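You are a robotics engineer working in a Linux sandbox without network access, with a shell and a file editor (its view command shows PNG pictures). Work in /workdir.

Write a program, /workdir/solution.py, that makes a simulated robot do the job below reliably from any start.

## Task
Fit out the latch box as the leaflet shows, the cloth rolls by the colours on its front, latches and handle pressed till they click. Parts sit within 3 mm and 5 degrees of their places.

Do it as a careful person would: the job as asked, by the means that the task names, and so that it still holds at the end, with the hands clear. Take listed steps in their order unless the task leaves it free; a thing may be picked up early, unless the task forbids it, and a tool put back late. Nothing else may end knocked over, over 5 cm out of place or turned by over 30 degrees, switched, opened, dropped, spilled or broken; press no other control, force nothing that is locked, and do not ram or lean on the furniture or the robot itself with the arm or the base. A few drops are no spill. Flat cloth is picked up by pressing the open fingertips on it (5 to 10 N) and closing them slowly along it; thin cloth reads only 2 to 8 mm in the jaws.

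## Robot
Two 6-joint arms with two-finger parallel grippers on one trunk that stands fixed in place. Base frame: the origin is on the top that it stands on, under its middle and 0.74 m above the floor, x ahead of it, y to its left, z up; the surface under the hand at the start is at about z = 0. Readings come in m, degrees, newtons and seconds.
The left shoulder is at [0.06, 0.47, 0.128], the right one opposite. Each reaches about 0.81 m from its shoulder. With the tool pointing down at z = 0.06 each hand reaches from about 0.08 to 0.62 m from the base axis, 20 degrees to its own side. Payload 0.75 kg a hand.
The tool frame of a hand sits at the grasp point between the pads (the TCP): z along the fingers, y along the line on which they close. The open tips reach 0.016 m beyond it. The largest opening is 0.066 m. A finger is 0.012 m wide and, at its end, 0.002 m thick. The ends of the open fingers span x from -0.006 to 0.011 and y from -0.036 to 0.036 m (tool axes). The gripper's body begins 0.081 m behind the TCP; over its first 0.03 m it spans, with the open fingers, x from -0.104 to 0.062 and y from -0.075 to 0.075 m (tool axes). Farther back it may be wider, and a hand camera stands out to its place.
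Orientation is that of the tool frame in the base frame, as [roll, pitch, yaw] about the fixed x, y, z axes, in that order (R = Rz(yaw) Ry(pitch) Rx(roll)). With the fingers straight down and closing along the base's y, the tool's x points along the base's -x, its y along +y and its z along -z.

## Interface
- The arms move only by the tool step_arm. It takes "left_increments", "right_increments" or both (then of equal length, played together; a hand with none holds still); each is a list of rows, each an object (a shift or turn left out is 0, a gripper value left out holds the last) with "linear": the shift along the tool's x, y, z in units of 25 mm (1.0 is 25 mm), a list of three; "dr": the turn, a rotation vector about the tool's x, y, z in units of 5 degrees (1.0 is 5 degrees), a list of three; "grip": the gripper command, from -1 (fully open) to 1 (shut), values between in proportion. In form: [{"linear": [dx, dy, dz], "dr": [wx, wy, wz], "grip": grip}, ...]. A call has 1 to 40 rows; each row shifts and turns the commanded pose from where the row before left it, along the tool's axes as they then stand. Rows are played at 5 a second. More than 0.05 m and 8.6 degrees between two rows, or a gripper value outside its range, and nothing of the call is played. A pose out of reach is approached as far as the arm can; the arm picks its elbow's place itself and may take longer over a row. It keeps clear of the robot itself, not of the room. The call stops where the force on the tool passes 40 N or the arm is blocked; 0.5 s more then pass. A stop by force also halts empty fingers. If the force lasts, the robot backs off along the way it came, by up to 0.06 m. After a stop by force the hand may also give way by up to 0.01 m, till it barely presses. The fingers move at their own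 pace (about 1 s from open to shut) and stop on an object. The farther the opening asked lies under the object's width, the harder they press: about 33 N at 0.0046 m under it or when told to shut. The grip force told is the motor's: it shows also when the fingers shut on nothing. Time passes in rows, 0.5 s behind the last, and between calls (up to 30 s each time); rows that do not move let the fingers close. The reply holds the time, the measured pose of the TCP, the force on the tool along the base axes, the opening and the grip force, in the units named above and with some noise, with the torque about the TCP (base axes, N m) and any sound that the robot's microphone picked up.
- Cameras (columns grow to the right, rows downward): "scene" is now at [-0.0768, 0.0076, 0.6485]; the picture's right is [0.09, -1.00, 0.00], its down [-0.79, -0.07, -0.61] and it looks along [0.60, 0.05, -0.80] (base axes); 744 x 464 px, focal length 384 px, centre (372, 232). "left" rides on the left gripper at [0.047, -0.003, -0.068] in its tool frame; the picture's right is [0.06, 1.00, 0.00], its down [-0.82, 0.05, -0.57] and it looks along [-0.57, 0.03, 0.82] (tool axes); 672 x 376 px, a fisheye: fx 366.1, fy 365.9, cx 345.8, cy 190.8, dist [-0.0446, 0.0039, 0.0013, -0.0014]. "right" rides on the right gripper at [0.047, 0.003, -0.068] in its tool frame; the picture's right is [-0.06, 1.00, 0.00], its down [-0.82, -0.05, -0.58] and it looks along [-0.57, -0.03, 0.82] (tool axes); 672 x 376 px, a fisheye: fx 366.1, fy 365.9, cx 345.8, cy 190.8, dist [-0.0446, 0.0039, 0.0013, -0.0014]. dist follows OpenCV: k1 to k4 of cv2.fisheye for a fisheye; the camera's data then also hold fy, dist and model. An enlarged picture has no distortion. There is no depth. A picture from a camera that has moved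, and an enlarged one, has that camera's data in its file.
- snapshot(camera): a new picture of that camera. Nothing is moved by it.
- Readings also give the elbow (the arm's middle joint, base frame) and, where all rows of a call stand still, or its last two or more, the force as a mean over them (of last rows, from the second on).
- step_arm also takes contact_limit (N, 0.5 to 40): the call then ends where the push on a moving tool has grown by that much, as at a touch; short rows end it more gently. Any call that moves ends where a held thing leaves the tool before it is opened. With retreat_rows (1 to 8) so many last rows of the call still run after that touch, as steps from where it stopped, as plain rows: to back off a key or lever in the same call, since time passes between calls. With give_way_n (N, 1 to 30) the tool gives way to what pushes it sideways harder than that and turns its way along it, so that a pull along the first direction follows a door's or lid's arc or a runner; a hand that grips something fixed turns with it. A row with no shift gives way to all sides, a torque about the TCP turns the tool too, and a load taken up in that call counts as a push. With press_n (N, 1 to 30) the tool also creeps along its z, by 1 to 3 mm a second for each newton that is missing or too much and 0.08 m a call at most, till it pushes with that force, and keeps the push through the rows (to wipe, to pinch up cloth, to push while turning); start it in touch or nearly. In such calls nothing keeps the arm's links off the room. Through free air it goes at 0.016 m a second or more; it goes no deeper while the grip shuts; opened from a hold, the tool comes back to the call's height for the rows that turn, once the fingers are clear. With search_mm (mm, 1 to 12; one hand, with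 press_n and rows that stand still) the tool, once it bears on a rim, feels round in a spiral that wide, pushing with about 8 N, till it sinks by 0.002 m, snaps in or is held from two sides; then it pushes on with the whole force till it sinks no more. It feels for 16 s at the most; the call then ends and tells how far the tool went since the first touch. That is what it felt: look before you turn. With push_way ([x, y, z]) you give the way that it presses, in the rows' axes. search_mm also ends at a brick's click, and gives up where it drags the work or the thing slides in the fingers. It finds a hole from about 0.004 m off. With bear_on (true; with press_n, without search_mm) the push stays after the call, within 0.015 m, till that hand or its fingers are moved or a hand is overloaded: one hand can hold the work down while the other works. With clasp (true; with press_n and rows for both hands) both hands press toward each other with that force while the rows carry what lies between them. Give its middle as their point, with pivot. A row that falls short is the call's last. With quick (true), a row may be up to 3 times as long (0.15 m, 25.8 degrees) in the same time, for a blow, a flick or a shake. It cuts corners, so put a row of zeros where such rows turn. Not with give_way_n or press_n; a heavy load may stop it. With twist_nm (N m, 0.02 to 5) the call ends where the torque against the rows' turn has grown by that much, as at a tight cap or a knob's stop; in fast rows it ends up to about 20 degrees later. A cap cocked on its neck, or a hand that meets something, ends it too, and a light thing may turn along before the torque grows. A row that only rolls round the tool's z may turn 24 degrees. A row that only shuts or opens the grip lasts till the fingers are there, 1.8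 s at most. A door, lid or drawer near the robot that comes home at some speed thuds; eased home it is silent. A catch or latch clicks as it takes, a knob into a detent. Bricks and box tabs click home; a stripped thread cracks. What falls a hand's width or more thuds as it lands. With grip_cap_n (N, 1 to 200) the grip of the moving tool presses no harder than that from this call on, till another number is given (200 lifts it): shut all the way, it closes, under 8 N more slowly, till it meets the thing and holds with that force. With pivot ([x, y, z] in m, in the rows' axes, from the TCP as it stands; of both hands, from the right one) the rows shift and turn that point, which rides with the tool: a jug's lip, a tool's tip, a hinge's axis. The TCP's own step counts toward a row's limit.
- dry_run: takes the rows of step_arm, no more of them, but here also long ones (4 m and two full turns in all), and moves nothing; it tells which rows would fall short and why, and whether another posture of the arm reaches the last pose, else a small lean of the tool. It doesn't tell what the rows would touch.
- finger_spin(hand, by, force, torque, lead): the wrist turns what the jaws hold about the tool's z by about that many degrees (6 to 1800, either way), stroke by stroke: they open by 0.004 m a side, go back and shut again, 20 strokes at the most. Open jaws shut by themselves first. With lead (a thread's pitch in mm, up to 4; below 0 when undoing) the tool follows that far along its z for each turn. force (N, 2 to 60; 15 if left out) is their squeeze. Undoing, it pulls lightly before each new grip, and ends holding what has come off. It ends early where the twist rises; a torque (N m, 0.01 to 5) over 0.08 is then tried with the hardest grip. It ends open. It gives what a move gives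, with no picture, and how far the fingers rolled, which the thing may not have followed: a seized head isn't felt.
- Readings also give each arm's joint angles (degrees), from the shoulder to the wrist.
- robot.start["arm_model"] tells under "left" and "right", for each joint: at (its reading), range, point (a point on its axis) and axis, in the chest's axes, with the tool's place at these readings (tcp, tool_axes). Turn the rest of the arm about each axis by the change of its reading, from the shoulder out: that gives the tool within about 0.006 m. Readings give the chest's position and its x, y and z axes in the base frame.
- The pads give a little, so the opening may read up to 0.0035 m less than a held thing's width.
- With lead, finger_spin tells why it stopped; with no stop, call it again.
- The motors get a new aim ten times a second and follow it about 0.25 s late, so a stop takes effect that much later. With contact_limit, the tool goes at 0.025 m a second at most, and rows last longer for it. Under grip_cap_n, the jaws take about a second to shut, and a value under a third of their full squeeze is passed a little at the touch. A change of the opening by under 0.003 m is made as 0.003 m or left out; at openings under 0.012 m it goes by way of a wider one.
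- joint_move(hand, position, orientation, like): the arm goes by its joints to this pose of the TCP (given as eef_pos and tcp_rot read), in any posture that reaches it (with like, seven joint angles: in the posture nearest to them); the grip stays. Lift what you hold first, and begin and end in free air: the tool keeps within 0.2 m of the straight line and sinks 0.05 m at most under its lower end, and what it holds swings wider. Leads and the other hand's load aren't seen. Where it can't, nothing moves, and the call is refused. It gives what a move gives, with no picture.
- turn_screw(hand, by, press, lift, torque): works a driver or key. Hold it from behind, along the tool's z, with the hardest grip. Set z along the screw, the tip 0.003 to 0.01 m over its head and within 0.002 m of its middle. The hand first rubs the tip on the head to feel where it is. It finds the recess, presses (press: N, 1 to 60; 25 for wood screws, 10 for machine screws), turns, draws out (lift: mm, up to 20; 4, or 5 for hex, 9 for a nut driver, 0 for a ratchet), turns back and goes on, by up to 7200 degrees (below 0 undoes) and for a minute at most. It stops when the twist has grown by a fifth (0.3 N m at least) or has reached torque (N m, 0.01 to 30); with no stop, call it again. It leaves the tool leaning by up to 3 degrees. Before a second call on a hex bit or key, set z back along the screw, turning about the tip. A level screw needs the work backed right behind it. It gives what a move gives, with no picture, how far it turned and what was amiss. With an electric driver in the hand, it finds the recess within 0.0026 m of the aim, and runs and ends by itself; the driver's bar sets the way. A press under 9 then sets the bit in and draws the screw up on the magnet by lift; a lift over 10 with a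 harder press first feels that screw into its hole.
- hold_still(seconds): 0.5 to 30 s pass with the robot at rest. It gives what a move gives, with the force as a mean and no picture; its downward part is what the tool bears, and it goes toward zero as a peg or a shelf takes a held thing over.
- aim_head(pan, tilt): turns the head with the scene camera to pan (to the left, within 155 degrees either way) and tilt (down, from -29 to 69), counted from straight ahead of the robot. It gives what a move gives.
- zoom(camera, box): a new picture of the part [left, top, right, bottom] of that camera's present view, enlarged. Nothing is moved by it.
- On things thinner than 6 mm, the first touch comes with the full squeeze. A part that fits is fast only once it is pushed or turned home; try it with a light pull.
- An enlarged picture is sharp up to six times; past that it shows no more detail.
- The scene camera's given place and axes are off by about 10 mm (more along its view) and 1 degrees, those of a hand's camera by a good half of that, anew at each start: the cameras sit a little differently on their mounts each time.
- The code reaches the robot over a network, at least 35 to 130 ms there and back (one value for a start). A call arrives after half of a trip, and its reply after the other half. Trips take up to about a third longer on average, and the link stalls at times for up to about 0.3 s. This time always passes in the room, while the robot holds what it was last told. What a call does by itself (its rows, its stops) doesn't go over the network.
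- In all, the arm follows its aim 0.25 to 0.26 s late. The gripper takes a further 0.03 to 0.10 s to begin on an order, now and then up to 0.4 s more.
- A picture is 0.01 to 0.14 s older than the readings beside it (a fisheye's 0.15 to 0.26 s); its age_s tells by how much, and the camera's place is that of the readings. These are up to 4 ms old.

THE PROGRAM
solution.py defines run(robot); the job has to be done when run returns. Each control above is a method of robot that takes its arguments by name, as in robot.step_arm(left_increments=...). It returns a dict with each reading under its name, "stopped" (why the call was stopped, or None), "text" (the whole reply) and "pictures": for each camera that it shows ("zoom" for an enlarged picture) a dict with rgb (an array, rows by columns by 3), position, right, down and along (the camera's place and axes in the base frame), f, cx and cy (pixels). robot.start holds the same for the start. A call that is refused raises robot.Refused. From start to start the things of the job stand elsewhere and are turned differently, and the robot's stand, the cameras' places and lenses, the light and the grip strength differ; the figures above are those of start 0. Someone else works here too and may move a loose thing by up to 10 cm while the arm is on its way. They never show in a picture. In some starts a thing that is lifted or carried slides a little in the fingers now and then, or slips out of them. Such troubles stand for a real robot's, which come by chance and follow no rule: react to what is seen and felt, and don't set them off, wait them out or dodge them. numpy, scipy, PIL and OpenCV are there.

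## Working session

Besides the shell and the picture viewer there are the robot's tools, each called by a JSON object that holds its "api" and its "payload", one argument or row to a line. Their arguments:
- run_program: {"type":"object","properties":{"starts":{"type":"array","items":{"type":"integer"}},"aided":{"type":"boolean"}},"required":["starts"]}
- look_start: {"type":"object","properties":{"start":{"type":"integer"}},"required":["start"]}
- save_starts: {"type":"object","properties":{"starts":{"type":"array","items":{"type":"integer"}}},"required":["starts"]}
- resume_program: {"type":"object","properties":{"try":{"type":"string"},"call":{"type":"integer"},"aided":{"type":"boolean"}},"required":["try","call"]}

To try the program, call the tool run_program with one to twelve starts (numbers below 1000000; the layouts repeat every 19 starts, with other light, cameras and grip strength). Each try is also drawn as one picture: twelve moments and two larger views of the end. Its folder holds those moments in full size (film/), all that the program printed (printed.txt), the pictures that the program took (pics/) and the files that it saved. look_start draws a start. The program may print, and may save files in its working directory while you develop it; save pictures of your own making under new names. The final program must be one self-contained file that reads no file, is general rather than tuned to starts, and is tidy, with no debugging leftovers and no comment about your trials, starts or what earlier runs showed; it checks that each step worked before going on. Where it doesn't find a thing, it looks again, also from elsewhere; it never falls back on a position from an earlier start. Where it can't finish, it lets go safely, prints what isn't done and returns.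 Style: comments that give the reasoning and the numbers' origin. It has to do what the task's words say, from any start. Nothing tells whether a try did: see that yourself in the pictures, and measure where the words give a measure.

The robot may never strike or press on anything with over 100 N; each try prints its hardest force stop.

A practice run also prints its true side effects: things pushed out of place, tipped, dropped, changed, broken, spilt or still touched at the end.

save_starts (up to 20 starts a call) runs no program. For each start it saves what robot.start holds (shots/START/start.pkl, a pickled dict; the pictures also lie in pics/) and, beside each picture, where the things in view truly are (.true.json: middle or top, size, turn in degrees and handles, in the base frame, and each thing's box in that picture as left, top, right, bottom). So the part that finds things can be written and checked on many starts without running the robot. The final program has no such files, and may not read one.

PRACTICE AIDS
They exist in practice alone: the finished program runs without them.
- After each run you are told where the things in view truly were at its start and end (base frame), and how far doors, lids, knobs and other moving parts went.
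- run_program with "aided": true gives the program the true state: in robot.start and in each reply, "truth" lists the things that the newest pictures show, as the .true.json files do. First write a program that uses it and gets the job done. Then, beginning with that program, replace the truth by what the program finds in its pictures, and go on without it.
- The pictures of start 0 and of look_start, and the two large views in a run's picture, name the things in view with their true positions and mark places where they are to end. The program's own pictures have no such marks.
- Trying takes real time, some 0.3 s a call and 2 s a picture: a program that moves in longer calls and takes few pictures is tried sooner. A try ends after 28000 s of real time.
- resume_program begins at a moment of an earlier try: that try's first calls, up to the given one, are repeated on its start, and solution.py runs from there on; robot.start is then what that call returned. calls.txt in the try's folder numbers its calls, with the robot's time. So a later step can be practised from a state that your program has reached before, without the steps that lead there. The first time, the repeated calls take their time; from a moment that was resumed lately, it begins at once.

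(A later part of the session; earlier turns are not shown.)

```bash
cd /workdir; cat src/1_geometry.py src/2_kit.py
```

```text
"""Fits out the latch box: dividers, cloth rolls, lid, latches and handle.

The parts have about a millimetre of play, and the arms' readings are off by ten times that.
So everything is measured by laying edge models of the kit over the pictures: the cameras'
mounts, the arms' joint errors, each part where it stands, and each part again in the fingers
just above its place.

Lengths are in mm. A pose is a 4 x 4 matrix in the kit's frame: its origin is on the table under
the box's middle, x points away from the robot, y along the box to the left, z up.
"""
import itertools
from contextlib import suppress
from dataclasses import dataclass, field, fields, replace

import cv2
import numpy as np
from scipy.linalg import block_diag
from scipy.spatial import ConvexHull
from scipy.spatial.transform import Rotation

DEG = np.pi / 180


class Setback(Exception):
    """A step went wrong in a way that a new look and a new try may mend."""


class Stuck(Exception):
    """The job cannot go on."""


# ------------------------------------------------------------------------------------- geometry

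def frame(rotation=np.eye(3), position=(0, 0, 0)):
    pose = np.eye(4)
    pose[:3, :3], pose[:3, 3] = rotation, position
    return pose


def turn(vector):
    return cv2.Rodrigues(np.array(vector, float))[0]


def at(x=0, y=0, z=0, yaw=0, pitch=0, roll=0):
    """A pose from a position and angles in degrees about the fixed x, y and z axes."""
    return frame(turn([0, 0, yaw * DEG]) @ turn([0, pitch * DEG, 0]) @ turn([roll * DEG, 0, 0]),
                 (x, y, z))


def inverse(pose):
    return frame(pose[:3, :3].T, -pose[:3, :3].T @ pose[:3, 3])


def carry(pose, points):
    return np.asarray(points, float) @ pose[:3, :3].T + pose[:3, 3]


def unit(vectors):
    return vectors / np.maximum(np.linalg.norm(vectors, axis=-1, keepdims=True), 1e-12)


def twist(a, b):
    """The shift and the turn (rad), in the outer frame's axes, that take pose a to pose b."""
    spin = Rotation.from_matrix(b[:3, :3] @ a[:3, :3].T).as_rotvec()
    return np.r_[b[:3, 3] - a[:3, 3], spin]


def twisted(pose, by):
    return frame(turn(by[3:]) @ pose[:3, :3], pose[:3, 3] + by[:3])


def lever(pivot, point):
    """The matrix that gives a twist about the pivot as the same motion about the point."""
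    matrix = np.eye(6)
    matrix[:3, 3:] = np.cross(pivot - point, np.eye(3)).T
    return matrix


def slid(a, b, share=1.0):
    """Pose a, moved on a level floor by a share of the way to pose b."""
    return twisted(a, twist(a, b) * [1, 1, 0, 0, 0, 1] * share)


def apart(a, b):
    """The distance (mm) and the angle (degrees) between two poses."""
    by = twist(a, b)
    return np.linalg.norm(by[:3]), np.linalg.norm(by[3:]) / DEG


def doubt(shift, degrees, axes=np.eye(4)):
    """The covariance of a twist, from standard deviations along and about a pose's axes."""
    root = block_diag(axes[:3, :3] * shift, axes[:3, :3] * DEG * degrees)
    return root @ root.T


# --------------------------------------------------------------------------------------- shapes

FACES = 22  # every solid is stored with this many planes, so that they stack in one array


def _empty(*size, kind=float):
    return field(default_factory=lambda: np.zeros((0, *size), kind))


@dataclass
class Shape:
    """Edges to find in pictures, and convex solids that hide them and must not be hit."""
    edges: np.ndarray = _empty(4, 3)       # both ends, and the normals of the two faces that meet
    smooth: np.ndarray = _empty(kind=bool)  # such an edge shows only as part of the outline
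    weight: np.ndarray = _empty()
    planes: np.ndarray = _empty(FACES, 4)
    corners: np.ndarray = _empty(8, 3)     # of each solid's bounding box
    opaque: np.ndarray = _empty(kind=bool)
    skin: np.ndarray = _empty(3)           # surface points, for shapes that the robot moves

    def __add__(self, other):
        return join([self, other])

    def placed(self, pose):
        edges = self.edges @ pose[:3, :3].T
        edges[:, :2] += pose[:3, 3]
        return replace(self, edges=edges, planes=self.planes @ inverse(pose),
                       corners=carry(pose, self.corners), skin=carry(pose, self.skin))

    def lines(self, keep=slice(None)):
        return Shape(self.edges[keep], self.smooth[keep], self.weight[keep])

    def solids(self):
        return Shape(planes=self.planes, corners=self.corners, opaque=self.opaque, skin=self.skin)

    def clear(self):
        """Clear plastic hides nothing, and its edges are faint and come in close pairs."""
        return replace(self, weight=self.weight * 0.4, opaque=self.opaque & False)

    def paired(self):
        return self + self.placed(at(yaw=180))


def join(shapes):
    shapes = [Shape(), *shapes]
    return Shape(*[np.concatenate([getattr(s, f.name) for s in shapes]) for f in fields(Shape)])


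def lines(edges, smooth=False):
    """Long edges are cut into pieces of 12 mm, each either in a picture or out of it."""
    edges = np.array(edges, float)
    count = np.ceil(np.linalg.norm(edges[:, 1] - edges[:, 0], axis=1) / 12).astype(int)
    pieces = np.repeat(edges, count, 0)
    step = (pieces[:, 1] - pieces[:, 0]) / np.repeat(count, count)[:, None]
    pieces[:, 0] += step * np.concatenate([np.arange(n) for n in count])[:, None]
    pieces[:, 1] = pieces[:, 0] + step
    return Shape(pieces, np.repeat(np.broadcast_to(smooth, len(edges)), count), np.ones(len(pieces)))


def solid(points, grain=None):
    """The convex hull of the points, with surface points `grain` apart if that is given."""
    points = np.array(points, float)
    hull = ConvexHull(points)
    planes = np.unique(hull.equations.round(5), axis=0)
    planes = np.pad(planes, ((0, FACES - len(planes)), (0, 0)), mode="edge")
    corners = np.array(list(itertools.product(*zip(points.min(0), points.max(0)))))
    skin = np.zeros((0, 3))
    if grain:
        for triangle in points[hull.simplices]:
            n = int(np.ptp(triangle, axis=0).max() * 1.5 / grain) + 1
            mix = np.array([(i, j, n - i - j) for i in range(n + 1) for j in range(n + 1 - i)])
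            skin = np.r_[skin, mix @ triangle / n]
        first = np.unique(np.floor(skin / grain), axis=0, return_index=True)[1]
        skin = np.r_[points[hull.vertices], skin[first]]
    return Shape(planes=planes[None], corners=corners[None], opaque=np.ones(1, bool), skin=skin)


def cuboid(x0, x1, y0, y1, z0, z1, grain=None):
    return solid(list(itertools.product((x0, x1), (y0, y1), (z0, z1))), grain)


def prism(outline, axis, low, high, smooth=False, hole=False):
    """The edges of an outline drawn out along an axis; of a hole, those of its mouth at `high`.

    The outline's coordinates are those of the two axes that follow `axis` in cyclic order.
    """
    a = np.array(outline, float)
    if cv2.contourArea(a.astype(np.float32), oriented=True) < 0:
        a = a[::-1]
    b = np.roll(a, -1, 0)

    def lift(flat, height):
        return np.roll(np.c_[np.full(len(flat), float(height)), flat], axis, 1)

    side, up = lift(unit((b - a)[:, ::-1] * [1, -1]), 0), lift(0 * a, 1)
    if hole:
        return lines(np.stack([lift(a, high), lift(b, high), -side, up], 1))
    return (lines(np.stack([lift(a, high), lift(b, high), side, up], 1))
            + lines(np.stack([lift(a, low), lift(b, low), side, -up], 1))
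            + lines(np.stack([lift(a, low), lift(a, high), side, np.roll(side, 1, 0)], 1), smooth))


def oblong(a0, a1, b0, b1, radius=0):
    corners = np.array([(a1 - radius, b1 - radius), (a0 + radius, b1 - radius),
                        (a0 + radius, b0 + radius), (a1 - radius, b0 + radius)], float)
    if not radius:
        return corners
    angles = (np.arange(4)[:, None] * 90 + [0, 30, 60, 90]) * DEG
    return (corners[:, None] + radius * np.stack([np.cos(angles), np.sin(angles)], 2)).reshape(-1, 2)


def circle(x, y, radius, sides=32):
    angles = np.arange(sides) * 2 * np.pi / sides
    return np.c_[x + radius * np.cos(angles), y + radius * np.sin(angles)]


def block(x0, x1, y0, y1, z0, z1, grain=None):
    return prism(oblong(x0, x1, y0, y1), 2, z0, z1) + cuboid(x0, x1, y0, y1, z0, z1, grain)


def rounded_block(x0, x1, y0, y1, z0, z1, radius, grain):
    spans = [(x0, x1), (y0, y1), (z0, z1)]
    sides = join(prism(oblong(*spans[(k + 1) % 3], *spans[(k + 2) % 3], radius), k,
                       spans[k][0] + radius, spans[k][1] - radius, smooth=True) for k in range(3))
    inset = 0.3 * radius  # the rounding takes this much off a corner
    return sides.lines(sides.smooth) + cuboid(*(np.array(spans) + [inset, -inset]).ravel(), grain)


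def cylinder(x, y, radius, z0, z1, grain=None):
    body = solid([(*p, z) for p in circle(x, y, radius, 16) for z in (z0, z1)], grain)
    return prism(circle(x, y, radius), 2, z0, z1, smooth=True) + body


def lathe(profile):
    """The outline edges of a smooth body that is turned about z from (radius, height) points."""
    def ring(radius, height, steps):
        return carry(at(z=height, yaw=steps * 360 / 32), np.c_[circle(0, 0, radius), np.zeros(32)])

    normals = np.r_[[(0, -1)], unit(np.diff(profile, axis=0)[:, ::-1] * [1, -1]), [(0, 1)]]
    rings = [np.stack([ring(*point, 0), ring(*point, 1), ring(*below, 0.5), ring(*above, 0.5)], 1)
             for point, below, above in zip(profile, normals, normals[1:])]
    sides = [np.stack([ring(*low, 0), ring(*high, 0), ring(*normal, -0.5), ring(*normal, 0.5)], 1)
             for low, high, normal in zip(profile, profile[1:], normals[1:]) if abs(normal[1]) < 0.1]
    return lines(np.concatenate(rings + sides), smooth=True)


def clearance(points, shape, enough=15.0):
    """The least distance from the points to the shape's solids, below 0 where they are inside."""
    low, high = shape.corners.min(1) - enough, shape.corners.max(1) + enough
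    least = enough
    for k in np.flatnonzero((low < points.max(0)).all(1) & (high > points.min(0)).all(1)):
        near = points[((points > low[k]) & (points < high[k])).all(1)]
        if len(near):
            least = min(least, (near @ shape.planes[k, :, :3].T + shape.planes[k, :, 3]).max(1).min())
    return least


# -------------------------------------------------------------------------------------- the kit
# Its dimensions were measured by triangulation in close pictures. A part's frame has its origin
# under the part's middle and the kit's axes when the part is fitted.

BOARD_TOP, BOX_FLOOR, DIVIDER_TOP, BOX_RIM = 10.0, 14.0, 76.0, 82.0
HALF_WIDTH, HALF_LENGTH, WALL = 52.4, 129.0, 2.6
SLOTS = (-76.5, -25.5, 25.5, 76.5)             # y of the short dividers
COLUMNS = (-102.0, -51.0, 0.0, 51.0, 102.0)    # y of the cells, and of the colours on the front
ROWS = (25.6, -25.6)                           # x of the cells
LATCH_Y, SOCKET_Y = 143.1, 45.0
LID_SEAT, LID_TAB, LID_TOP, SOCKET_TOP = 9.3, 12.7, 35.9, 49.8  # heights in the lid's frame
BLADE, PIN, ROLL_HEIGHT = 16.2, 11.5, 88.0     # a latch's blade, the handle's pins, a roll
LID_Z, LATCH_Z, HANDLE_Z = 74.0, 70.5, 113.0   # their heights when they are home


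def tab(z0, z1):
    return (block(-23.5, 23.5, HALF_LENGTH, 155.6, z0, z1)
            + prism(oblong(-13.6, 13.6, 140.4, 145.8), 2, z0, z1, hole=True))


def walls(z0, z1):
    w, l = HALF_WIDTH, HALF_LENGTH
    return (prism(oblong(-w, w, -l, l), 2, z0, z1)
            + (cuboid(w - WALL, w, -l, l, z0, z1) + cuboid(-w, w, l - WALL, l, z0, z1)).paired()).clear()


def box_shape():
    w, l = HALF_WIDTH - WALL, HALF_LENGTH - WALL
    rib = [(2.1, BOX_FLOOR), (5.3, BOX_FLOOR), (5.3, 72), (4.7, 72), (2.1, 65)]
    half = tab(68.2, 81.6)
    for sign in (-1, 1):
        outline = np.array(rib) * [sign, 1]
        half += prism(outline[:, ::-1], 1, 120.1, l) + cuboid(sign * 2.1, sign * 5.3, 120.1, l, BOX_FLOOR, 65)
        for y in SLOTS:
            half += prism(outline + [y, 0], 0, 47, w)
            half += cuboid(47, w, y + sign * 2.1, y + sign * 5.3, BOX_FLOOR, 65)
    patches = join(prism(oblong(0.982 * y - 21.4, 0.982 * y + 21.4, 43, 59.7), 0, 0, HALF_WIDTH + 0.1,
                         hole=True).placed(at(yaw=180)) for y in COLUMNS)
    strip = cuboid(-HALF_WIDTH, 0.8 - HALF_WIDTH, -127, 127, 41, 61.7)
    inner_rim = prism(oblong(-w, w, -l, l), 2, BOX_FLOOR, BOX_RIM, hole=True).clear()
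    return walls(BOARD_TOP, BOX_RIM) + inner_rim + half.paired() + patches + strip


STAND_DEPTH = 16.0
SHORT_STANDS = [at(0, -205 - 45 * k, BOARD_TOP) for k in range(4)]
LONG_STAND = at(215, -305, BOARD_TOP)
LATCH_STANDS = [at(x, -400, BOARD_TOP + 1.4) for x in (-20, 60)]
HANDLE_STAND = at(125, -270, BOARD_TOP)
LID_STAND = at(174.5, 0, BOARD_TOP)


def board_shape():
    stops = block(53.8, 63, -110, 110, BOARD_TOP, 19.8) + block(-40, 40, 130, 160, BOARD_TOP, 19.8)
    ring = cylinder(0, SOCKET_Y, 10.9, 0, 12) + prism(circle(0, SOCKET_Y, 4.5), 2, 0, 12, hole=True)
    return join([block(-75, 255, -440, 440, 0, BOARD_TOP), stops.paired(),
                 ring.paired().placed(HANDLE_STAND),
                 block(1.7, 8.8, -90, 90, 0, 15.6).paired().placed(LONG_STAND),
                 *(block(-40, 40, 1.7, 8.8, 0, 15.6).paired().placed(p) for p in SHORT_STANDS),
                 *(block(-16, 16, 2.7, 8.7, -1.4, 16).paired().placed(p) for p in LATCH_STANDS)])


BOX, BOARD = box_shape(), board_shape()
TABLE = cuboid(-600, 600, -900, 900, -50, 0)
# The leaflet stands just behind the board and leans back by 20 degrees; this wedge holds it
# wherever along the board's middle it is put.
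LEAFLET = solid([(x, y, z) for y in (-330, 270) for x, z in ((260, 0), (360, 310), (500, 310), (500, 0))])


def long_divider_shape():
    outline = [(-124.4, 62), (-124.4, 4), (-120.4, 0), (120.4, 0), (124.4, 4), (124.4, 62)]
    for y in SLOTS[::-1]:
        notch = [(4.6, 62), (2.1, 57.1), (2.1, 31.8)]
        outline += [(y + a, z) for a, z in notch] + [(y - a, z) for a, z in notch[::-1]]
    return prism(outline, 0, -1.5, 1.5) + cuboid(-1.5, 1.5, -124.4, 124.4, 0, 62, grain=6)


def short_divider_shape():
    half = [(2.1, 31), (2.1, 5), (4.6, 0), (44.8, 0), (48.8, 4), (48.8, 62)]
    outline = [(z, x) for x, z in half] + [(z, -x) for x, z in half[::-1]]
    plate = prism(outline, 1, -1.5, 1.5)
    # Both cameras see it edge-on, where only its corners tell how it lies in its own plane.
    plate.weight[plate.edges[:, 0, 1] != plate.edges[:, 1, 1]] = 5
    return plate + cuboid(-48.8, 48.8, -1.5, 1.5, 0, 62, grain=6)


def roll_shape():
    """A cylinder with a paper band round its middle and ends that are rounded off by 2.8 mm."""
    end = [(19.4, 0.1), (20.7, 0.8), (21.5, 2.4)]
    band = prism(circle(0, 0, 21.5), 2, 34, 54, smooth=True)
    band.edges[:, 3] = band.edges[:, 2]  # its rims show on the side that faces the camera
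    return (lathe(end + [(radius, ROLL_HEIGHT - z) for radius, z in end[::-1]]) + band.lines(~band.smooth)
            + cylinder(0, 0, 21.1, 1, 87, grain=7).solids())


def lid_shape():
    socket = (cylinder(0, SOCKET_Y, 10.9, LID_TOP, SOCKET_TOP)
              + prism(circle(0, SOCKET_Y, 4.3), 2, 0, SOCKET_TOP, hole=True))
    half = tab(LID_SEAT, LID_TAB) + socket + block(53, 55.5, -129.2, 129.2, 0, 10.3)
    body = cuboid(-55, 55, -131, 131, 0, LID_TOP, grain=10).clear()
    tabs = cuboid(-23.5, 23.5, HALF_LENGTH, 155.6, LID_SEAT, LID_TAB, grain=8).paired()
    return (walls(LID_SEAT, LID_TOP).lines() + half.paired() + body + tabs
            + block(-11.9, 11.9, -34.6, 34.6, LID_TOP, 48.8))


def latch_shape():
    return rounded_block(-21.9, 21.9, -8, 8, BLADE, 40, 2.2, 5) + block(-12.7, 12.7, -2, 2, 0, BLADE, 4)


def handle_shape():
    leg = cylinder(0, SOCKET_Y, 7.8, PIN, 36.1, grain=5) + cylinder(0, SOCKET_Y, 3.6, 0, PIN, grain=4)
    return rounded_block(-7.7, 7.7, -53.6, 53.6, 36.1, 48.5, 2.5, 5) + leg.paired()


WOOD, LIGHT, DARK = 5, 6, 7  # paints; 0 to 4 are the colours on the box's front


@dataclass(eq=False)
class Kind:
    name: str
    shape: Shape
    spots: list    # points that show the part's paint from any side, the first of them from all
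    rests: list    # the poses in which it can lie on a level floor, upright first
    stands: list   # its poses in its stands on the board
    havens: list   # poses on the open floor in which it may be put down on its way
    grips: list    # each a frame (closing along y, hand towards z), the pads' way back, and the width
    entry: float   # how far over its place it first meets its guides
    play: float    # how far off sideways the guides still take it in
    round: bool = False
    snaps: bool = False
    clarity: float = 1.0  # the share of its edges that pictures show, against an opaque part's

    @property
    def middle(self):
        return self.shape.corners.reshape(-1, 3).max(0) * [0, 0, 0.5]

    def twins(self):
        """The turns that leave the part looking the same."""
        if self.round:
            return [at(yaw=a) @ end for a in range(0, 360, 15) for end in (at(), at(z=ROLL_HEIGHT, pitch=180))]
        return [at(), at(yaw=180)]

    def propped(self):
        """Poses in which it may lie with one side on the floor and the other on something low."""
        poses = [at(roll=roll, pitch=pitch) @ self.rests[-1] for roll, pitch in ((30, 0), (-30, 0), (0, 25), (0, -25))]
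        return [at(z=-carry(pose, self.shape.skin)[:, 2].min()) @ pose for pose in poses]

    def on_box(self, pose):
        return abs(pose[0, 3]) < HALF_WIDTH and abs(pose[1, 3]) < LATCH_Y + 10 and abs(pose[2, 2]) > 0.9

    def guide_depth(self, pose):
        """How far down its guides reach the part at this pose; 0 on the open floor."""
        if any(np.less(self.apart(pose, stand), 5).all() for stand in self.stands):
            return STAND_DEPTH
        return self.entry if self.on_box(pose) else 0

    def rise(self, pose):
        """How far straight up it goes to be free of its guides and of the stands, with room to spare."""
        return 12 + max(self.guide_depth(pose), STAND_DEPTH)

    def apart(self, a, b):
        """The distance and the angle between two poses of the part, taken at its middle."""
        middle = at(*self.middle)
        if self.round:
            return apart(a @ middle, b @ middle)[0], np.arccos(min(abs(a[:3, 2] @ b[:3, 2]), 1)) / DEG
        return min(apart(a @ twin @ middle, b @ middle)[::-1] for twin in self.twins())[::-1]


def grid(xs, ys, zs):
    return list(itertools.product(xs, ys, zs))


def floor_at(x, y):
    if abs(x) < HALF_WIDTH and abs(y) < HALF_LENGTH:
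        return BOX_FLOOR
    return BOARD_TOP if -75 < x < 255 and abs(y) < 440 else 0


def laid_out(rest, yaws):
    """Poses on the open floor in front of the box and behind it, and beside it on the left."""
    spots = grid((-145, 140), (-150, -90, -30, 30, 90), [0]) + grid((20, 140), (230, 320), [0])
    return [at(x, y, floor_at(x, y), yaw) @ rest for x, y, _ in spots for yaw in yaws]


ROLL_LYING, LATCH_LYING, HANDLE_LYING = at(-44, 0, 21.5, pitch=90), at(0, 28, 8, roll=90), at(-42, 0, 7.7, pitch=90)

LONG = Kind("long divider", long_divider_shape(), spots=grid([0], (0, -115, -51, 51, 115), (52, 42, 58)),
            rests=[at(), at(-31, 0, 1.5, pitch=90)], stands=[LONG_STAND], havens=[],
            grips=[(at(0, 0, 50, yaw=90), 0, 3)], entry=68, play=1.2)
# A short divider is held beside the long one, with its near end in the hand camera's view.
SHORT = Kind("short divider", short_divider_shape(), spots=grid((12, -12, -42, 42), [0], (52, 42, 58)),
             rests=[at(), at(0, 31, 1.5, roll=90)], stands=SHORT_STANDS, havens=[],
             grips=[(at(-24, 0, 51), 0, 3)], entry=68, play=1.2)
ROLL = Kind("cloth roll", roll_shape(), spots=[(0, 0, 84), *((*p, 86) for p in circle(0, 0, 16, 8)), (0, 0, 72)],
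            rests=[at(), ROLL_LYING], stands=[], havens=laid_out(at(), [0]),
            grips=[(at(0, 0, 80), 0, 43)], entry=68, play=2, round=True)
LID = Kind("lid", lid_shape(), spots=grid((0, -8, 8), (0, -28, 28), [48]) + grid((-18, 18), (-150, 150), [12]),
           rests=[at()], stands=[], havens=laid_out(at(), [0]),
           grips=[(at(0, 0, 47.5, yaw=90), 0, 23.8)], entry=28.5, play=0.8, clarity=0.68)
# Beside the lid, only the ends of a latch's head are free for the fingers. Where something stands
# too near those, the latch is first moved by its faces or, lying, by its top and its tip.
LATCH = Kind("latch", latch_shape(), spots=grid((0, -17, 17), [0], (28, 21, 36)),
             rests=[at(), LATCH_LYING], stands=LATCH_STANDS, havens=laid_out(LATCH_LYING, range(0, 360, 30)),
             grips=[(at(0, 0, 28, yaw=90), 4.5, 43.8), (at(0, 0, 28), 4.5, 16),
                    *((at(0, 0, 20, roll=90) @ at(yaw=a), 1, 40) for a in (0, 180))],
             entry=BLADE, play=0.8, snaps=True)
# A handle that lies on its side can only be taken by the top and the underside of its bar.
HANDLE = Kind("handle", handle_shape(), spots=grid([0], (0, -25, 25, -48, 48), [43]) + grid([0], (-45, 45), [24]),
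              rests=[at(), HANDLE_LYING], stands=[HANDLE_STAND], havens=laid_out(HANDLE_LYING, range(0, 360, 45)),
              grips=[(at(0, 0, 42.3, yaw=90), 2.7, 15.4),
                     *((at(0, 0, 42.3, yaw=-90, roll=90) @ at(yaw=a), 3, 12.4) for a in (0, 180))],
              entry=PIN, play=0.8, snaps=True)


@dataclass(eq=False)
class Place:
    name: str
    kind: Kind
    paint: int
    pose: np.ndarray  # in the box's frame
    part: "Part" = None


def leaflet_steps():
    """The places, step by step.

    Short dividers and latches go in from the far end, as seen from their stands: the places that
    are still open then serve to pass a part from one hand to the other.
    """
    return [[Place("the long divider", LONG, LIGHT, at(z=BOX_FLOOR))],
            *([Place(f"short divider {k + 1}", SHORT, LIGHT, at(0, y, BOX_FLOOR))] for k, y in enumerate(SLOTS[::-1])),
            [Place(f"the {row} roll of column {5 - paint}", ROLL, paint, at(x, y, BOX_FLOOR))
             for paint, y in enumerate(COLUMNS) for row, x in zip(("back", "front"), ROWS)],
            [Place("the lid", LID, LIGHT, at(z=LID_Z))],
            [Place(f"the {side} latch", LATCH, DARK, at(0, y, LATCH_Z))
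             for side, y in (("left", LATCH_Y), ("right", -LATCH_Y))],
            [Place("the handle", HANDLE, DARK, at(z=HANDLE_Z))]]
```

```bash
cd /workdir; cat src/4_arm.py
```

```text
# ------------------------------------------------------------------------------------- the arms
# The gripper's outline was measured in side views, in tool axes. The fingers are wedges whose
# inner faces meet at the tips, so they grip near the tips.

PAD = at(2.2, 0, 8)     # the middle of the gripping faces
DOWN = at(pitch=180)    # fingers down, the hand's camera towards -x
OPEN = 66.0
PALM = join([cuboid(-30, 26, -75, 75, -111, -81, 10), cuboid(-45, 24, -26, 26, -160, -100, 12),
             cuboid(-126, -45, -24, 24, -141, -95, 12), cuboid(-36, 32, -26, 26, -230, -160, 15)])
CAMERA_CASE = cuboid(-10, 10, -10, 10, -24, -2, 6)  # in the camera's own axes
FINGER = (solid(grid((-3, 7.3), (0, 2), [16]) + grid((-17, 17.5), [4.2], [-25])
                + grid((-11, 15), [22], [-25]), 4)
          + solid(grid((-17, 17.5), [4.2], [-25]) + grid((-11, 15), [22], [-25])
                  + grid((-27, 30), (6, 29), [-48]) + grid((-20, 23), (6, 30), [-81]), 7))
# The three edges of a finger that its hand's camera sees against the background.
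FINGER_EDGES = lines([(a, b, (0.5, 0, -0.8), (0.5, 0, -0.8)) for a, b in (
    ((7.3, 0.1, 16), (-2.9, -0.1, 15.4)), ((-2.9, -0.1, 15.4), (-24.9, 6.1, -45)),
    ((7.3, 0.1, 16), (12.5, 13.8, -12)))])


def both_fingers(shape, opening):
    left = at(y=opening / 2)
    return shape.placed(left) + shape.placed(np.diag([1.0, -1, 1, 1]) @ left)


def tilt(tool):
    """The fingers' angle from straight down, in degrees."""
    return np.arccos(np.clip(-tool[2, 2], -1, 1)) / DEG


def bar(a, b, half_width):
    """A square bar from point a to point b."""
    axes = np.linalg.svd((b - a)[None])[2]
    return solid([end + half_width * (i * axes[1] + j * axes[2])
                  for end, i, j in grid((a, b), (-1, 1), (-1, 1))])


class Link:
    """Calls the robot, and keeps its latest readings and a count of the clicks it has heard."""

    def __init__(self, robot):
        self.robot, self.readings, self.clicks = robot, robot.start, 0

    def call(self, control, **arguments):
        try:
            reply = getattr(self.robot, control)(**arguments)
        except self.robot.Refused as refusal:
            raise Setback(f"the robot refused a call: {refusal}") from refusal
        for line in reply["text"].splitlines():
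            if line.startswith("heard"):
                self.clicks += line.count("snap") + line.count("click")
        return reply

    def move(self, control, **arguments):
        self.readings = self.call(control, **arguments)
        return self.readings

    def snapshot(self, camera):
        return View(self.call("snapshot", camera=camera)["pictures"][camera])

    def zoom(self, box):
        return View(self.call("zoom", camera="scene", box=box)["pictures"]["zoom"])


class Friction:
    """Learns how far each joint's command must lead the joint: a sag, and a band either way."""

    def __init__(self):
        # Per joint, in degrees: the sag, its growth with gravity's lever, and the same two for
        # the band. The first guesses are leads read off free moves.
        self.values = np.array([(0, 0.25, 0, 0, 0, 0), (0, 1.05, 0.38, 0.3, 0.3, 0),
                                (0.18, 0.37, 0.3, 0.2, 0.25, 0.28), (0, 0.5, 0.3, 0, 0, 0)]).T * DEG
        self.covariance = np.tile(np.diag(np.array([0.2, 0.15, 0.1, 0.06]) * DEG) ** 2, (6, 1, 1))

    @staticmethod
    def terms(levers, push):
        return np.c_[np.ones(6), levers, push, push * np.abs(levers)]

    def lead(self, levers, push):
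        return (self.values * self.terms(levers, push)).sum(1)

    def learn(self, levers, push, shortfall, travel):
        """A Kalman step per joint; one that was not sliding tells little. The sag drifts with travel."""
        self.covariance += np.diag(np.array([0.1, 0, 0.04, 0]) * DEG) ** 2 * min(0.12 + travel, 1)
        for k, terms in enumerate(self.terms(levers, push)):
            gain = self.covariance[k] @ terms
            gain /= terms @ gain + ((0.11 if abs(push[k]) == 1 else 0.3) * DEG) ** 2
            self.values[k] += gain * np.clip(shortfall[k], -0.6 * DEG, 0.6 * DEG)
            self.covariance[k] -= np.outer(gain, terms @ self.covariance[k])


class Arm:
    """One arm, moved by the true pose of its tool.

    Its angles are: the waist's heading, the upper arm's angle from upright, the elbow's bend, and
    the wrist's roll, pitch and roll. What the readings are off by is kept in a Kalman filter, in
    five rows of six: the base's twist, each joint's offset, its give under gravity, the tool's
    twist on the wrist, and a twist for all that holds only nearby.
    """

    # Some degrees inside the joints' ranges; the elbow keeps a bend, as the arm is weak without.
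    LOW = np.array([-170, -70, 24, -150, 12, -168]) * DEG
    HIGH = np.array([170, 78, 158, 150, 121, 168]) * DEG
    NEARBY = doubt(0.6, 0.15)
    FIRST_DOUBT = block_diag(doubt([10, 10, 3], [0.3, 0.3, 0]), np.eye(6) * (2.2 * DEG) ** 2,
                             np.eye(6) * (0.8 * DEG) ** 2, doubt(1, 0.5), NEARBY)
    # The doubt that comes back when a picture contradicts the filter: about 2.5 mm at the tool.
    SURPRISE = FIRST_DOUBT / 100 + block_diag(np.zeros((24, 24)), doubt(2, 0.5))
    # N m per radian, from the force that is read when a lead presses the tool on something.
    STIFFNESS = np.array([90, 180, 260, 27, 60, 27])

    def __init__(self, link, name):
        self.link, self.name = link, name
        model = link.readings["arm_model"][name]
        chest = np.array(link.readings["chest position"])
        points = (np.array([*model["point"], model["tcp"]]) + chest) * 1000
        self.shoulder = points[1]
        self.lengths = np.linalg.norm(np.diff(points[[1, 3, 5, 7]], axis=0), axis=1)
        self.base = np.eye(4)
        self.errors, self.covariance = np.zeros((5, 6)), self.FIRST_DOUBT
        self.friction = Friction()
        self.mount = None       # the hand's camera in tool axes
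        self.load = None        # the part in the fingers,
        self.grip = None        # its pose in tool axes,
        self.width = 0.0        # and its width between the pads
        self.command = self.read_pose()

    def chain(self, angles):
        """The tool's pose in the base frame, the joints' axes and a point on each."""
        axes, points, rotation, point = [], [], np.eye(3), self.shoulder
        upper, fore, hand = self.lengths
        for angle, axis, length in zip(angles, (2, 1, 1, 2, 1, 2), (0, upper, fore, 0, hand, 0)):
            axes.append(rotation[:, axis])
            points.append(point)
            rotation = rotation @ turn(np.eye(3)[axis] * angle)
            point = point + rotation[:, 2] * length
        return frame(rotation, point), np.array(axes), np.array(points)

    def unchain(self, pose):
        """The angles, elbow up, for a pose in the base frame; out of reach, the elbow is straight."""
        upper, fore, hand = self.lengths
        x, y, z = pose[:3, 3] - pose[:3, 2] * hand - self.shoulder
        heading = np.arctan2(y, x)
        bend = np.arccos(np.clip((x * x + y * y + z * z - upper ** 2 - fore ** 2) / (2 * upper * fore), -1, 1))
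        lean = np.arctan2(np.hypot(x, y), z) - np.arctan2(fore * np.sin(bend), upper + fore * np.cos(bend))
        wrist = (turn([0, 0, heading]) @ turn([0, lean + bend, 0])).T @ pose[:3, :3]
        return np.array([heading, lean, bend, np.arctan2(wrist[1, 2], wrist[0, 2]),
                         np.arccos(np.clip(wrist[2, 2], -1, 1)), np.arctan2(wrist[2, 1], -wrist[2, 0])])

    def levers(self, angles):
        """Gravity's lever on each joint for a mass in the gripper's body, in forearm lengths."""
        pose, axes, points = self.chain(angles)
        arm = carry(pose, (0, 0, -110)) - points
        return (axes[:, 0] * arm[:, 1] - axes[:, 1] * arm[:, 0]) / self.lengths[1]

    def offsets(self, angles):
        return self.errors[1] + self.errors[2] * self.levers(angles)

    @property
    def footing(self):
        """The base frame's true pose."""
        return twisted(self.base, self.errors[0])

    def pose_of(self, angles):
        """Where the tool truly is at these readings."""
        pose = self.footing @ self.chain(angles + self.offsets(angles))[0] @ twisted(at(), self.errors[3])
        return twisted(pose, self.errors[4])

    def angles_for(self, pose):
        """The readings at which the tool truly has this pose."""
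        pose = twisted(pose, -self.errors[4]) @ inverse(twisted(at(), self.errors[3]))
        true = self.unchain(inverse(self.footing) @ pose)
        return true - self.offsets(true - self.offsets(true))

    def allows(self, angles):
        return (angles > self.LOW).all() and (angles < self.HIGH).all()

    def effort(self, pose):
        """A cost for a straight elbow, a rolled wrist and a tilted tool; infinite out of reach.

        As the elbow straightens, its friction reads as a force that nears the robot's stop at 40 N.
        """
        angles = self.angles_for(pose)
        if not self.allows(angles):
            return np.inf
        _, _, bend, forearm_roll, _, tool_roll = angles / DEG
        return ((max(58 - bend, 0) / 10) ** 2 + (forearm_roll / 80) ** 2 + (tool_roll / 130) ** 2
                + (tilt(pose) / 34) ** 2)

    def read_pose(self):
        roll, pitch, yaw = self.link.readings[self.name + "_tcp_rot"]
        return at(*np.array(self.link.readings[self.name + "_eef_pos"]) * 1000, yaw, pitch, roll)

    @property
    def angles(self):
        return self.unchain(self.read_pose())

    @property
    def pose(self):
        return self.pose_of(self.angles)

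    @property
    def opening(self):
        return self.link.readings[self.name + "_opening"] * 1000

    def holds(self):
        """The pads give, so the opening reads up to 3.5 mm less than the width, or 1.2 at a divider."""
        return self.load is not None and max(self.width - 5, 0.8) < self.opening < self.width + 2.5

    def gripper(self, opening):
        case = Shape() if self.mount is None else CAMERA_CASE.placed(self.mount)
        return PALM + case + both_fingers(FINGER, opening)

    def foot(self):
        """The arm's base and shoulder."""
        x, y, _ = carry(self.footing, self.shoulder)
        return (cylinder(x, y, 110, 0, 25) + cylinder(x, y, 70, 25, 165)).solids()

    def limbs(self):
        angles = self.angles
        points = carry(self.footing, self.chain(angles + self.offsets(angles))[2])
        return self.foot() + bar(points[1], points[2], 38) + bar(points[2], points[4], 38)

    def motion(self, angles, point=(0, 0, 0)):
        """The twist of the tool about one of its points per radian of each joint (6 x 6)."""
        pose, axes, points = self.chain(angles + self.offsets(angles))
        rotation = self.base[:3, :3]
        return np.r_[rotation @ np.cross(axes, carry(pose, point) - points).T, rotation @ axes.T]

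    def sensitivity(self):
        """How the tool's twist depends on the filter's state."""
        pose, joints = self.pose, self.motion(self.angles)
        return np.c_[lever(self.footing[:3, 3], pose[:3, 3]), joints, joints * self.levers(self.angles),
                     block_diag(pose[:3, :3], pose[:3, :3]), np.eye(6)]

    def doubt(self, surprise=0):
        effect = self.sensitivity()
        return effect @ (self.covariance + surprise * self.SURPRISE) @ effect.T

    def learn(self, hand, surprise):
        """Takes over what a fit has found out about the gripper's pose."""
        effect, before = self.sensitivity(), self.doubt(surprise)
        self.covariance = self.covariance + surprise * self.SURPRISE
        gain = self.covariance @ effect.T @ np.linalg.inv(before)
        self.covariance -= gain @ (before - hand.doubt) @ gain.T
        for _ in range(2):
            self.errors += (gain @ twist(self.pose, hand.pose)).reshape(5, 6)

    def forget(self, distance):
        """What held only nearby fades over some 100 mm of travel."""
        keep = np.r_[np.ones(24), np.full(6, np.exp(-(distance + 3) / 100))]
        self.errors *= keep.reshape(5, 6)
        self.covariance = self.covariance * np.outer(keep, keep)
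        self.covariance[24:, 24:] += self.NEARBY * (1 - keep[-1] ** 2)

    def rows_to(self, commands):
        rows, last = [], self.command
        for command in commands:
            # A row may span 50 mm and 8.6 degrees.
            by = twist(last, command)
            count = int(max(np.linalg.norm(by[:3]) / 48, np.linalg.norm(by[3:]) / (8.3 * DEG))) + 1
            for _ in range(count):
                axes = last[:3, :3].T
                last = twisted(last, by / count)
                rows.append(({"linear": (axes @ by[:3] / count / 25).tolist(),
                              "dr": (axes @ by[3:] / count / (5 * DEG)).tolist()}, last))
        return rows

    def play(self, rows):
        """Plays (row, command after it) pairs."""
        for first in range(0, len(rows), 40):
            batch = rows[first:first + 40]
            reply = self.link.move("step_arm", **{self.name + "_increments": [row for row, _ in batch]})
            self.command = batch[-1][1]
            if reply["stopped"] or "out of reach" in reply["text"]:
                self.command = self.read_pose()  # the robot does the same
                raise Setback(reply["stopped"] or "a pose was out of reach")

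    def drive(self, path, free=True, force=0.0):
        """Moves the joints through angles, one set a row, and lets them come to rest.

        A joint slides only once its command leads by the friction's band. So a moving joint is
        pushed by the band, still for two rows while it catches up, and is then left without a
        push. `free` says that nothing touches the tool. A `force` (N) that presses the pads down
        builds up on the way and stays till the next move.
        """
        began, path = self.pose, np.array([self.angles, *path])
        commands, pushes = [], []
        for k in range(1, len(path) + 3):
            angles = path[min(k, len(path) - 1)]
            levers = self.levers(angles)
            pushes.append(np.clip((angles - path[max(k - 3, 0)]) / (0.08 * DEG), -1, 1))
            torques = -force * min(k / (len(path) - 1), 1) * self.motion(angles, PAD[:3, 3])[2] / 1000
            lead = self.friction.lead(levers, pushes[-1]) + torques / self.STIFFNESS
            commands.append(self.chain(angles + lead)[0])
        self.play(self.rows_to(commands))
        if free:
            self.friction.learn(levers, pushes[-3], path[-1] - self.angles, np.abs(path[-1] - path[0]).max())
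        self.forget(np.dot(apart(began, self.pose), (1, 3)))

    def follow(self, poses, **options):
        self.drive([self.angles_for(pose) for pose in poses], **options)

    def glide(self, goal, step=8.0, **options):
        """A straight move at no more than `step` mm a row."""
        start = self.pose
        count = int(np.max(np.divide(apart(start, goal), (step, 3)))) + 1
        self.follow([twisted(start, twist(start, goal) * k / count) for k in range(1, count + 1)], **options)

    def trace(self, point, shifts, **options):
        """Shifts a point (tool axes) finely. The wrist moves in jerks of 0.4 degrees, so the three
        big joints do that alone, unless that turns the tool by over 2 degrees."""
        angles = self.angles
        motion = self.motion(angles, point)
        changes = np.pad(np.linalg.solve(motion[:3, :3], shifts.T).T, ((0, 0), (0, 3)))
        if np.linalg.norm(motion[3:] @ changes[-1]) > 2 * DEG:
            changes = np.linalg.solve(motion, np.pad(shifts, ((0, 0), (0, 3))).T).T
        self.drive(angles + changes, **options)

    def nudge(self, point, shift, **options):
        self.trace(point, np.linspace(0 * shift, shift, int(np.linalg.norm(shift) / 2) + 3)[1:], **options)

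    def feel(self, point, shift, radius):
        """Shifts a point that bears on a rim, and circles it as it sinks so that it finds the hole."""
        share = np.linspace(0, 1, 21)[1:, None]
        circling = radius * np.sin(np.pi * share) * np.sin(4 * np.pi * share + [0, np.pi / 2, 0]) * [1, 1, 0]
        self.trace(point, shift * np.minimum(share * [6, 6, 2], 1) + circling, free=False)

    def settle(self, goal, point, within):
        """Brings a point (tool axes) to within so many mm, sideways, of where the goal puts it."""
        for _ in range(6):
            shift = carry(goal, point) - carry(self.pose, point)
            if np.greater(apart(self.pose, goal), (5, 1.1)).any():
                self.glide(goal)
            elif np.linalg.norm(shift * [1, 1, 0.4]) > within:
                self.nudge(point, shift)
            else:
                return

    def sweep(self, start, goal, straight=True):
        """Poses from start to goal, eased in and out: as the joints swing, or on a straight line."""
        first, last = self.angles_for(start), self.angles_for(goal)
        count = int(1.3 * max(apart(start, goal)[0] / 22, np.abs(last - first).max() / (7 * DEG))) + 1
        shares = np.arange(1, count) / count
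        shares -= 0.1 * np.sin(2 * np.pi * shares)
        poses = [self.pose_of(first + share * (last - first)) for share in shares]
        if straight:
            for pose, share in zip(poses, shares):
                pose[:3, 3] = (1 - share) * start[:3, 3] + share * goal[:3, 3]
        return poses + [goal]

    def set_opening(self, opening):
        """Opens or shuts the fingers; at 0 they press with their full force."""
        self.play([({"grip": float(np.clip(1 - 2 * opening / OPEN, -1, 1))}, self.command)])

    def parked(self):
        """The tool's pose in the base frame beside the board, out of the scene camera's way."""
        side = np.sign(self.shoulder[1])
        return at(*(self.shoulder + [170, 70 * side, 150]), yaw=22 * side) @ DOWN

    def is_parked(self):
        return apart(self.pose, self.base @ self.parked())[0] < 60

    def go_to_park(self, shift=(0, 0, 0)):
        """A move by the joints, which also leaves the commanded pose exactly known."""
        self.command = at(*shift) @ self.parked()
        angles = Rotation.from_matrix(self.command[:3, :3]).as_euler("xyz", degrees=True)
        self.link.move("joint_move", hand=self.name, position=(self.command[:3, 3] / 1000).tolist(),
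                       orientation=angles.tolist())

    def find_mount(self):
        """Places the hand's camera by the fingers' edges at two openings. Gives whether it saw them."""
        camera = None
        for opening in (OPEN, 30):
            self.set_opening(opening)
            view = self.link.snapshot(self.name)
            if camera is None:
                camera = Body(Shape(), inverse(self.read_pose()) @ view.pose, doubt(7, 0.5))
            view.pose, view.carrier = camera.pose, camera
            if Fit([view], [camera, Body(both_fingers(FINGER_EDGES, self.opening), at())]).match < 0.7:
                return False
        self.mount = camera.pose
        return True
```

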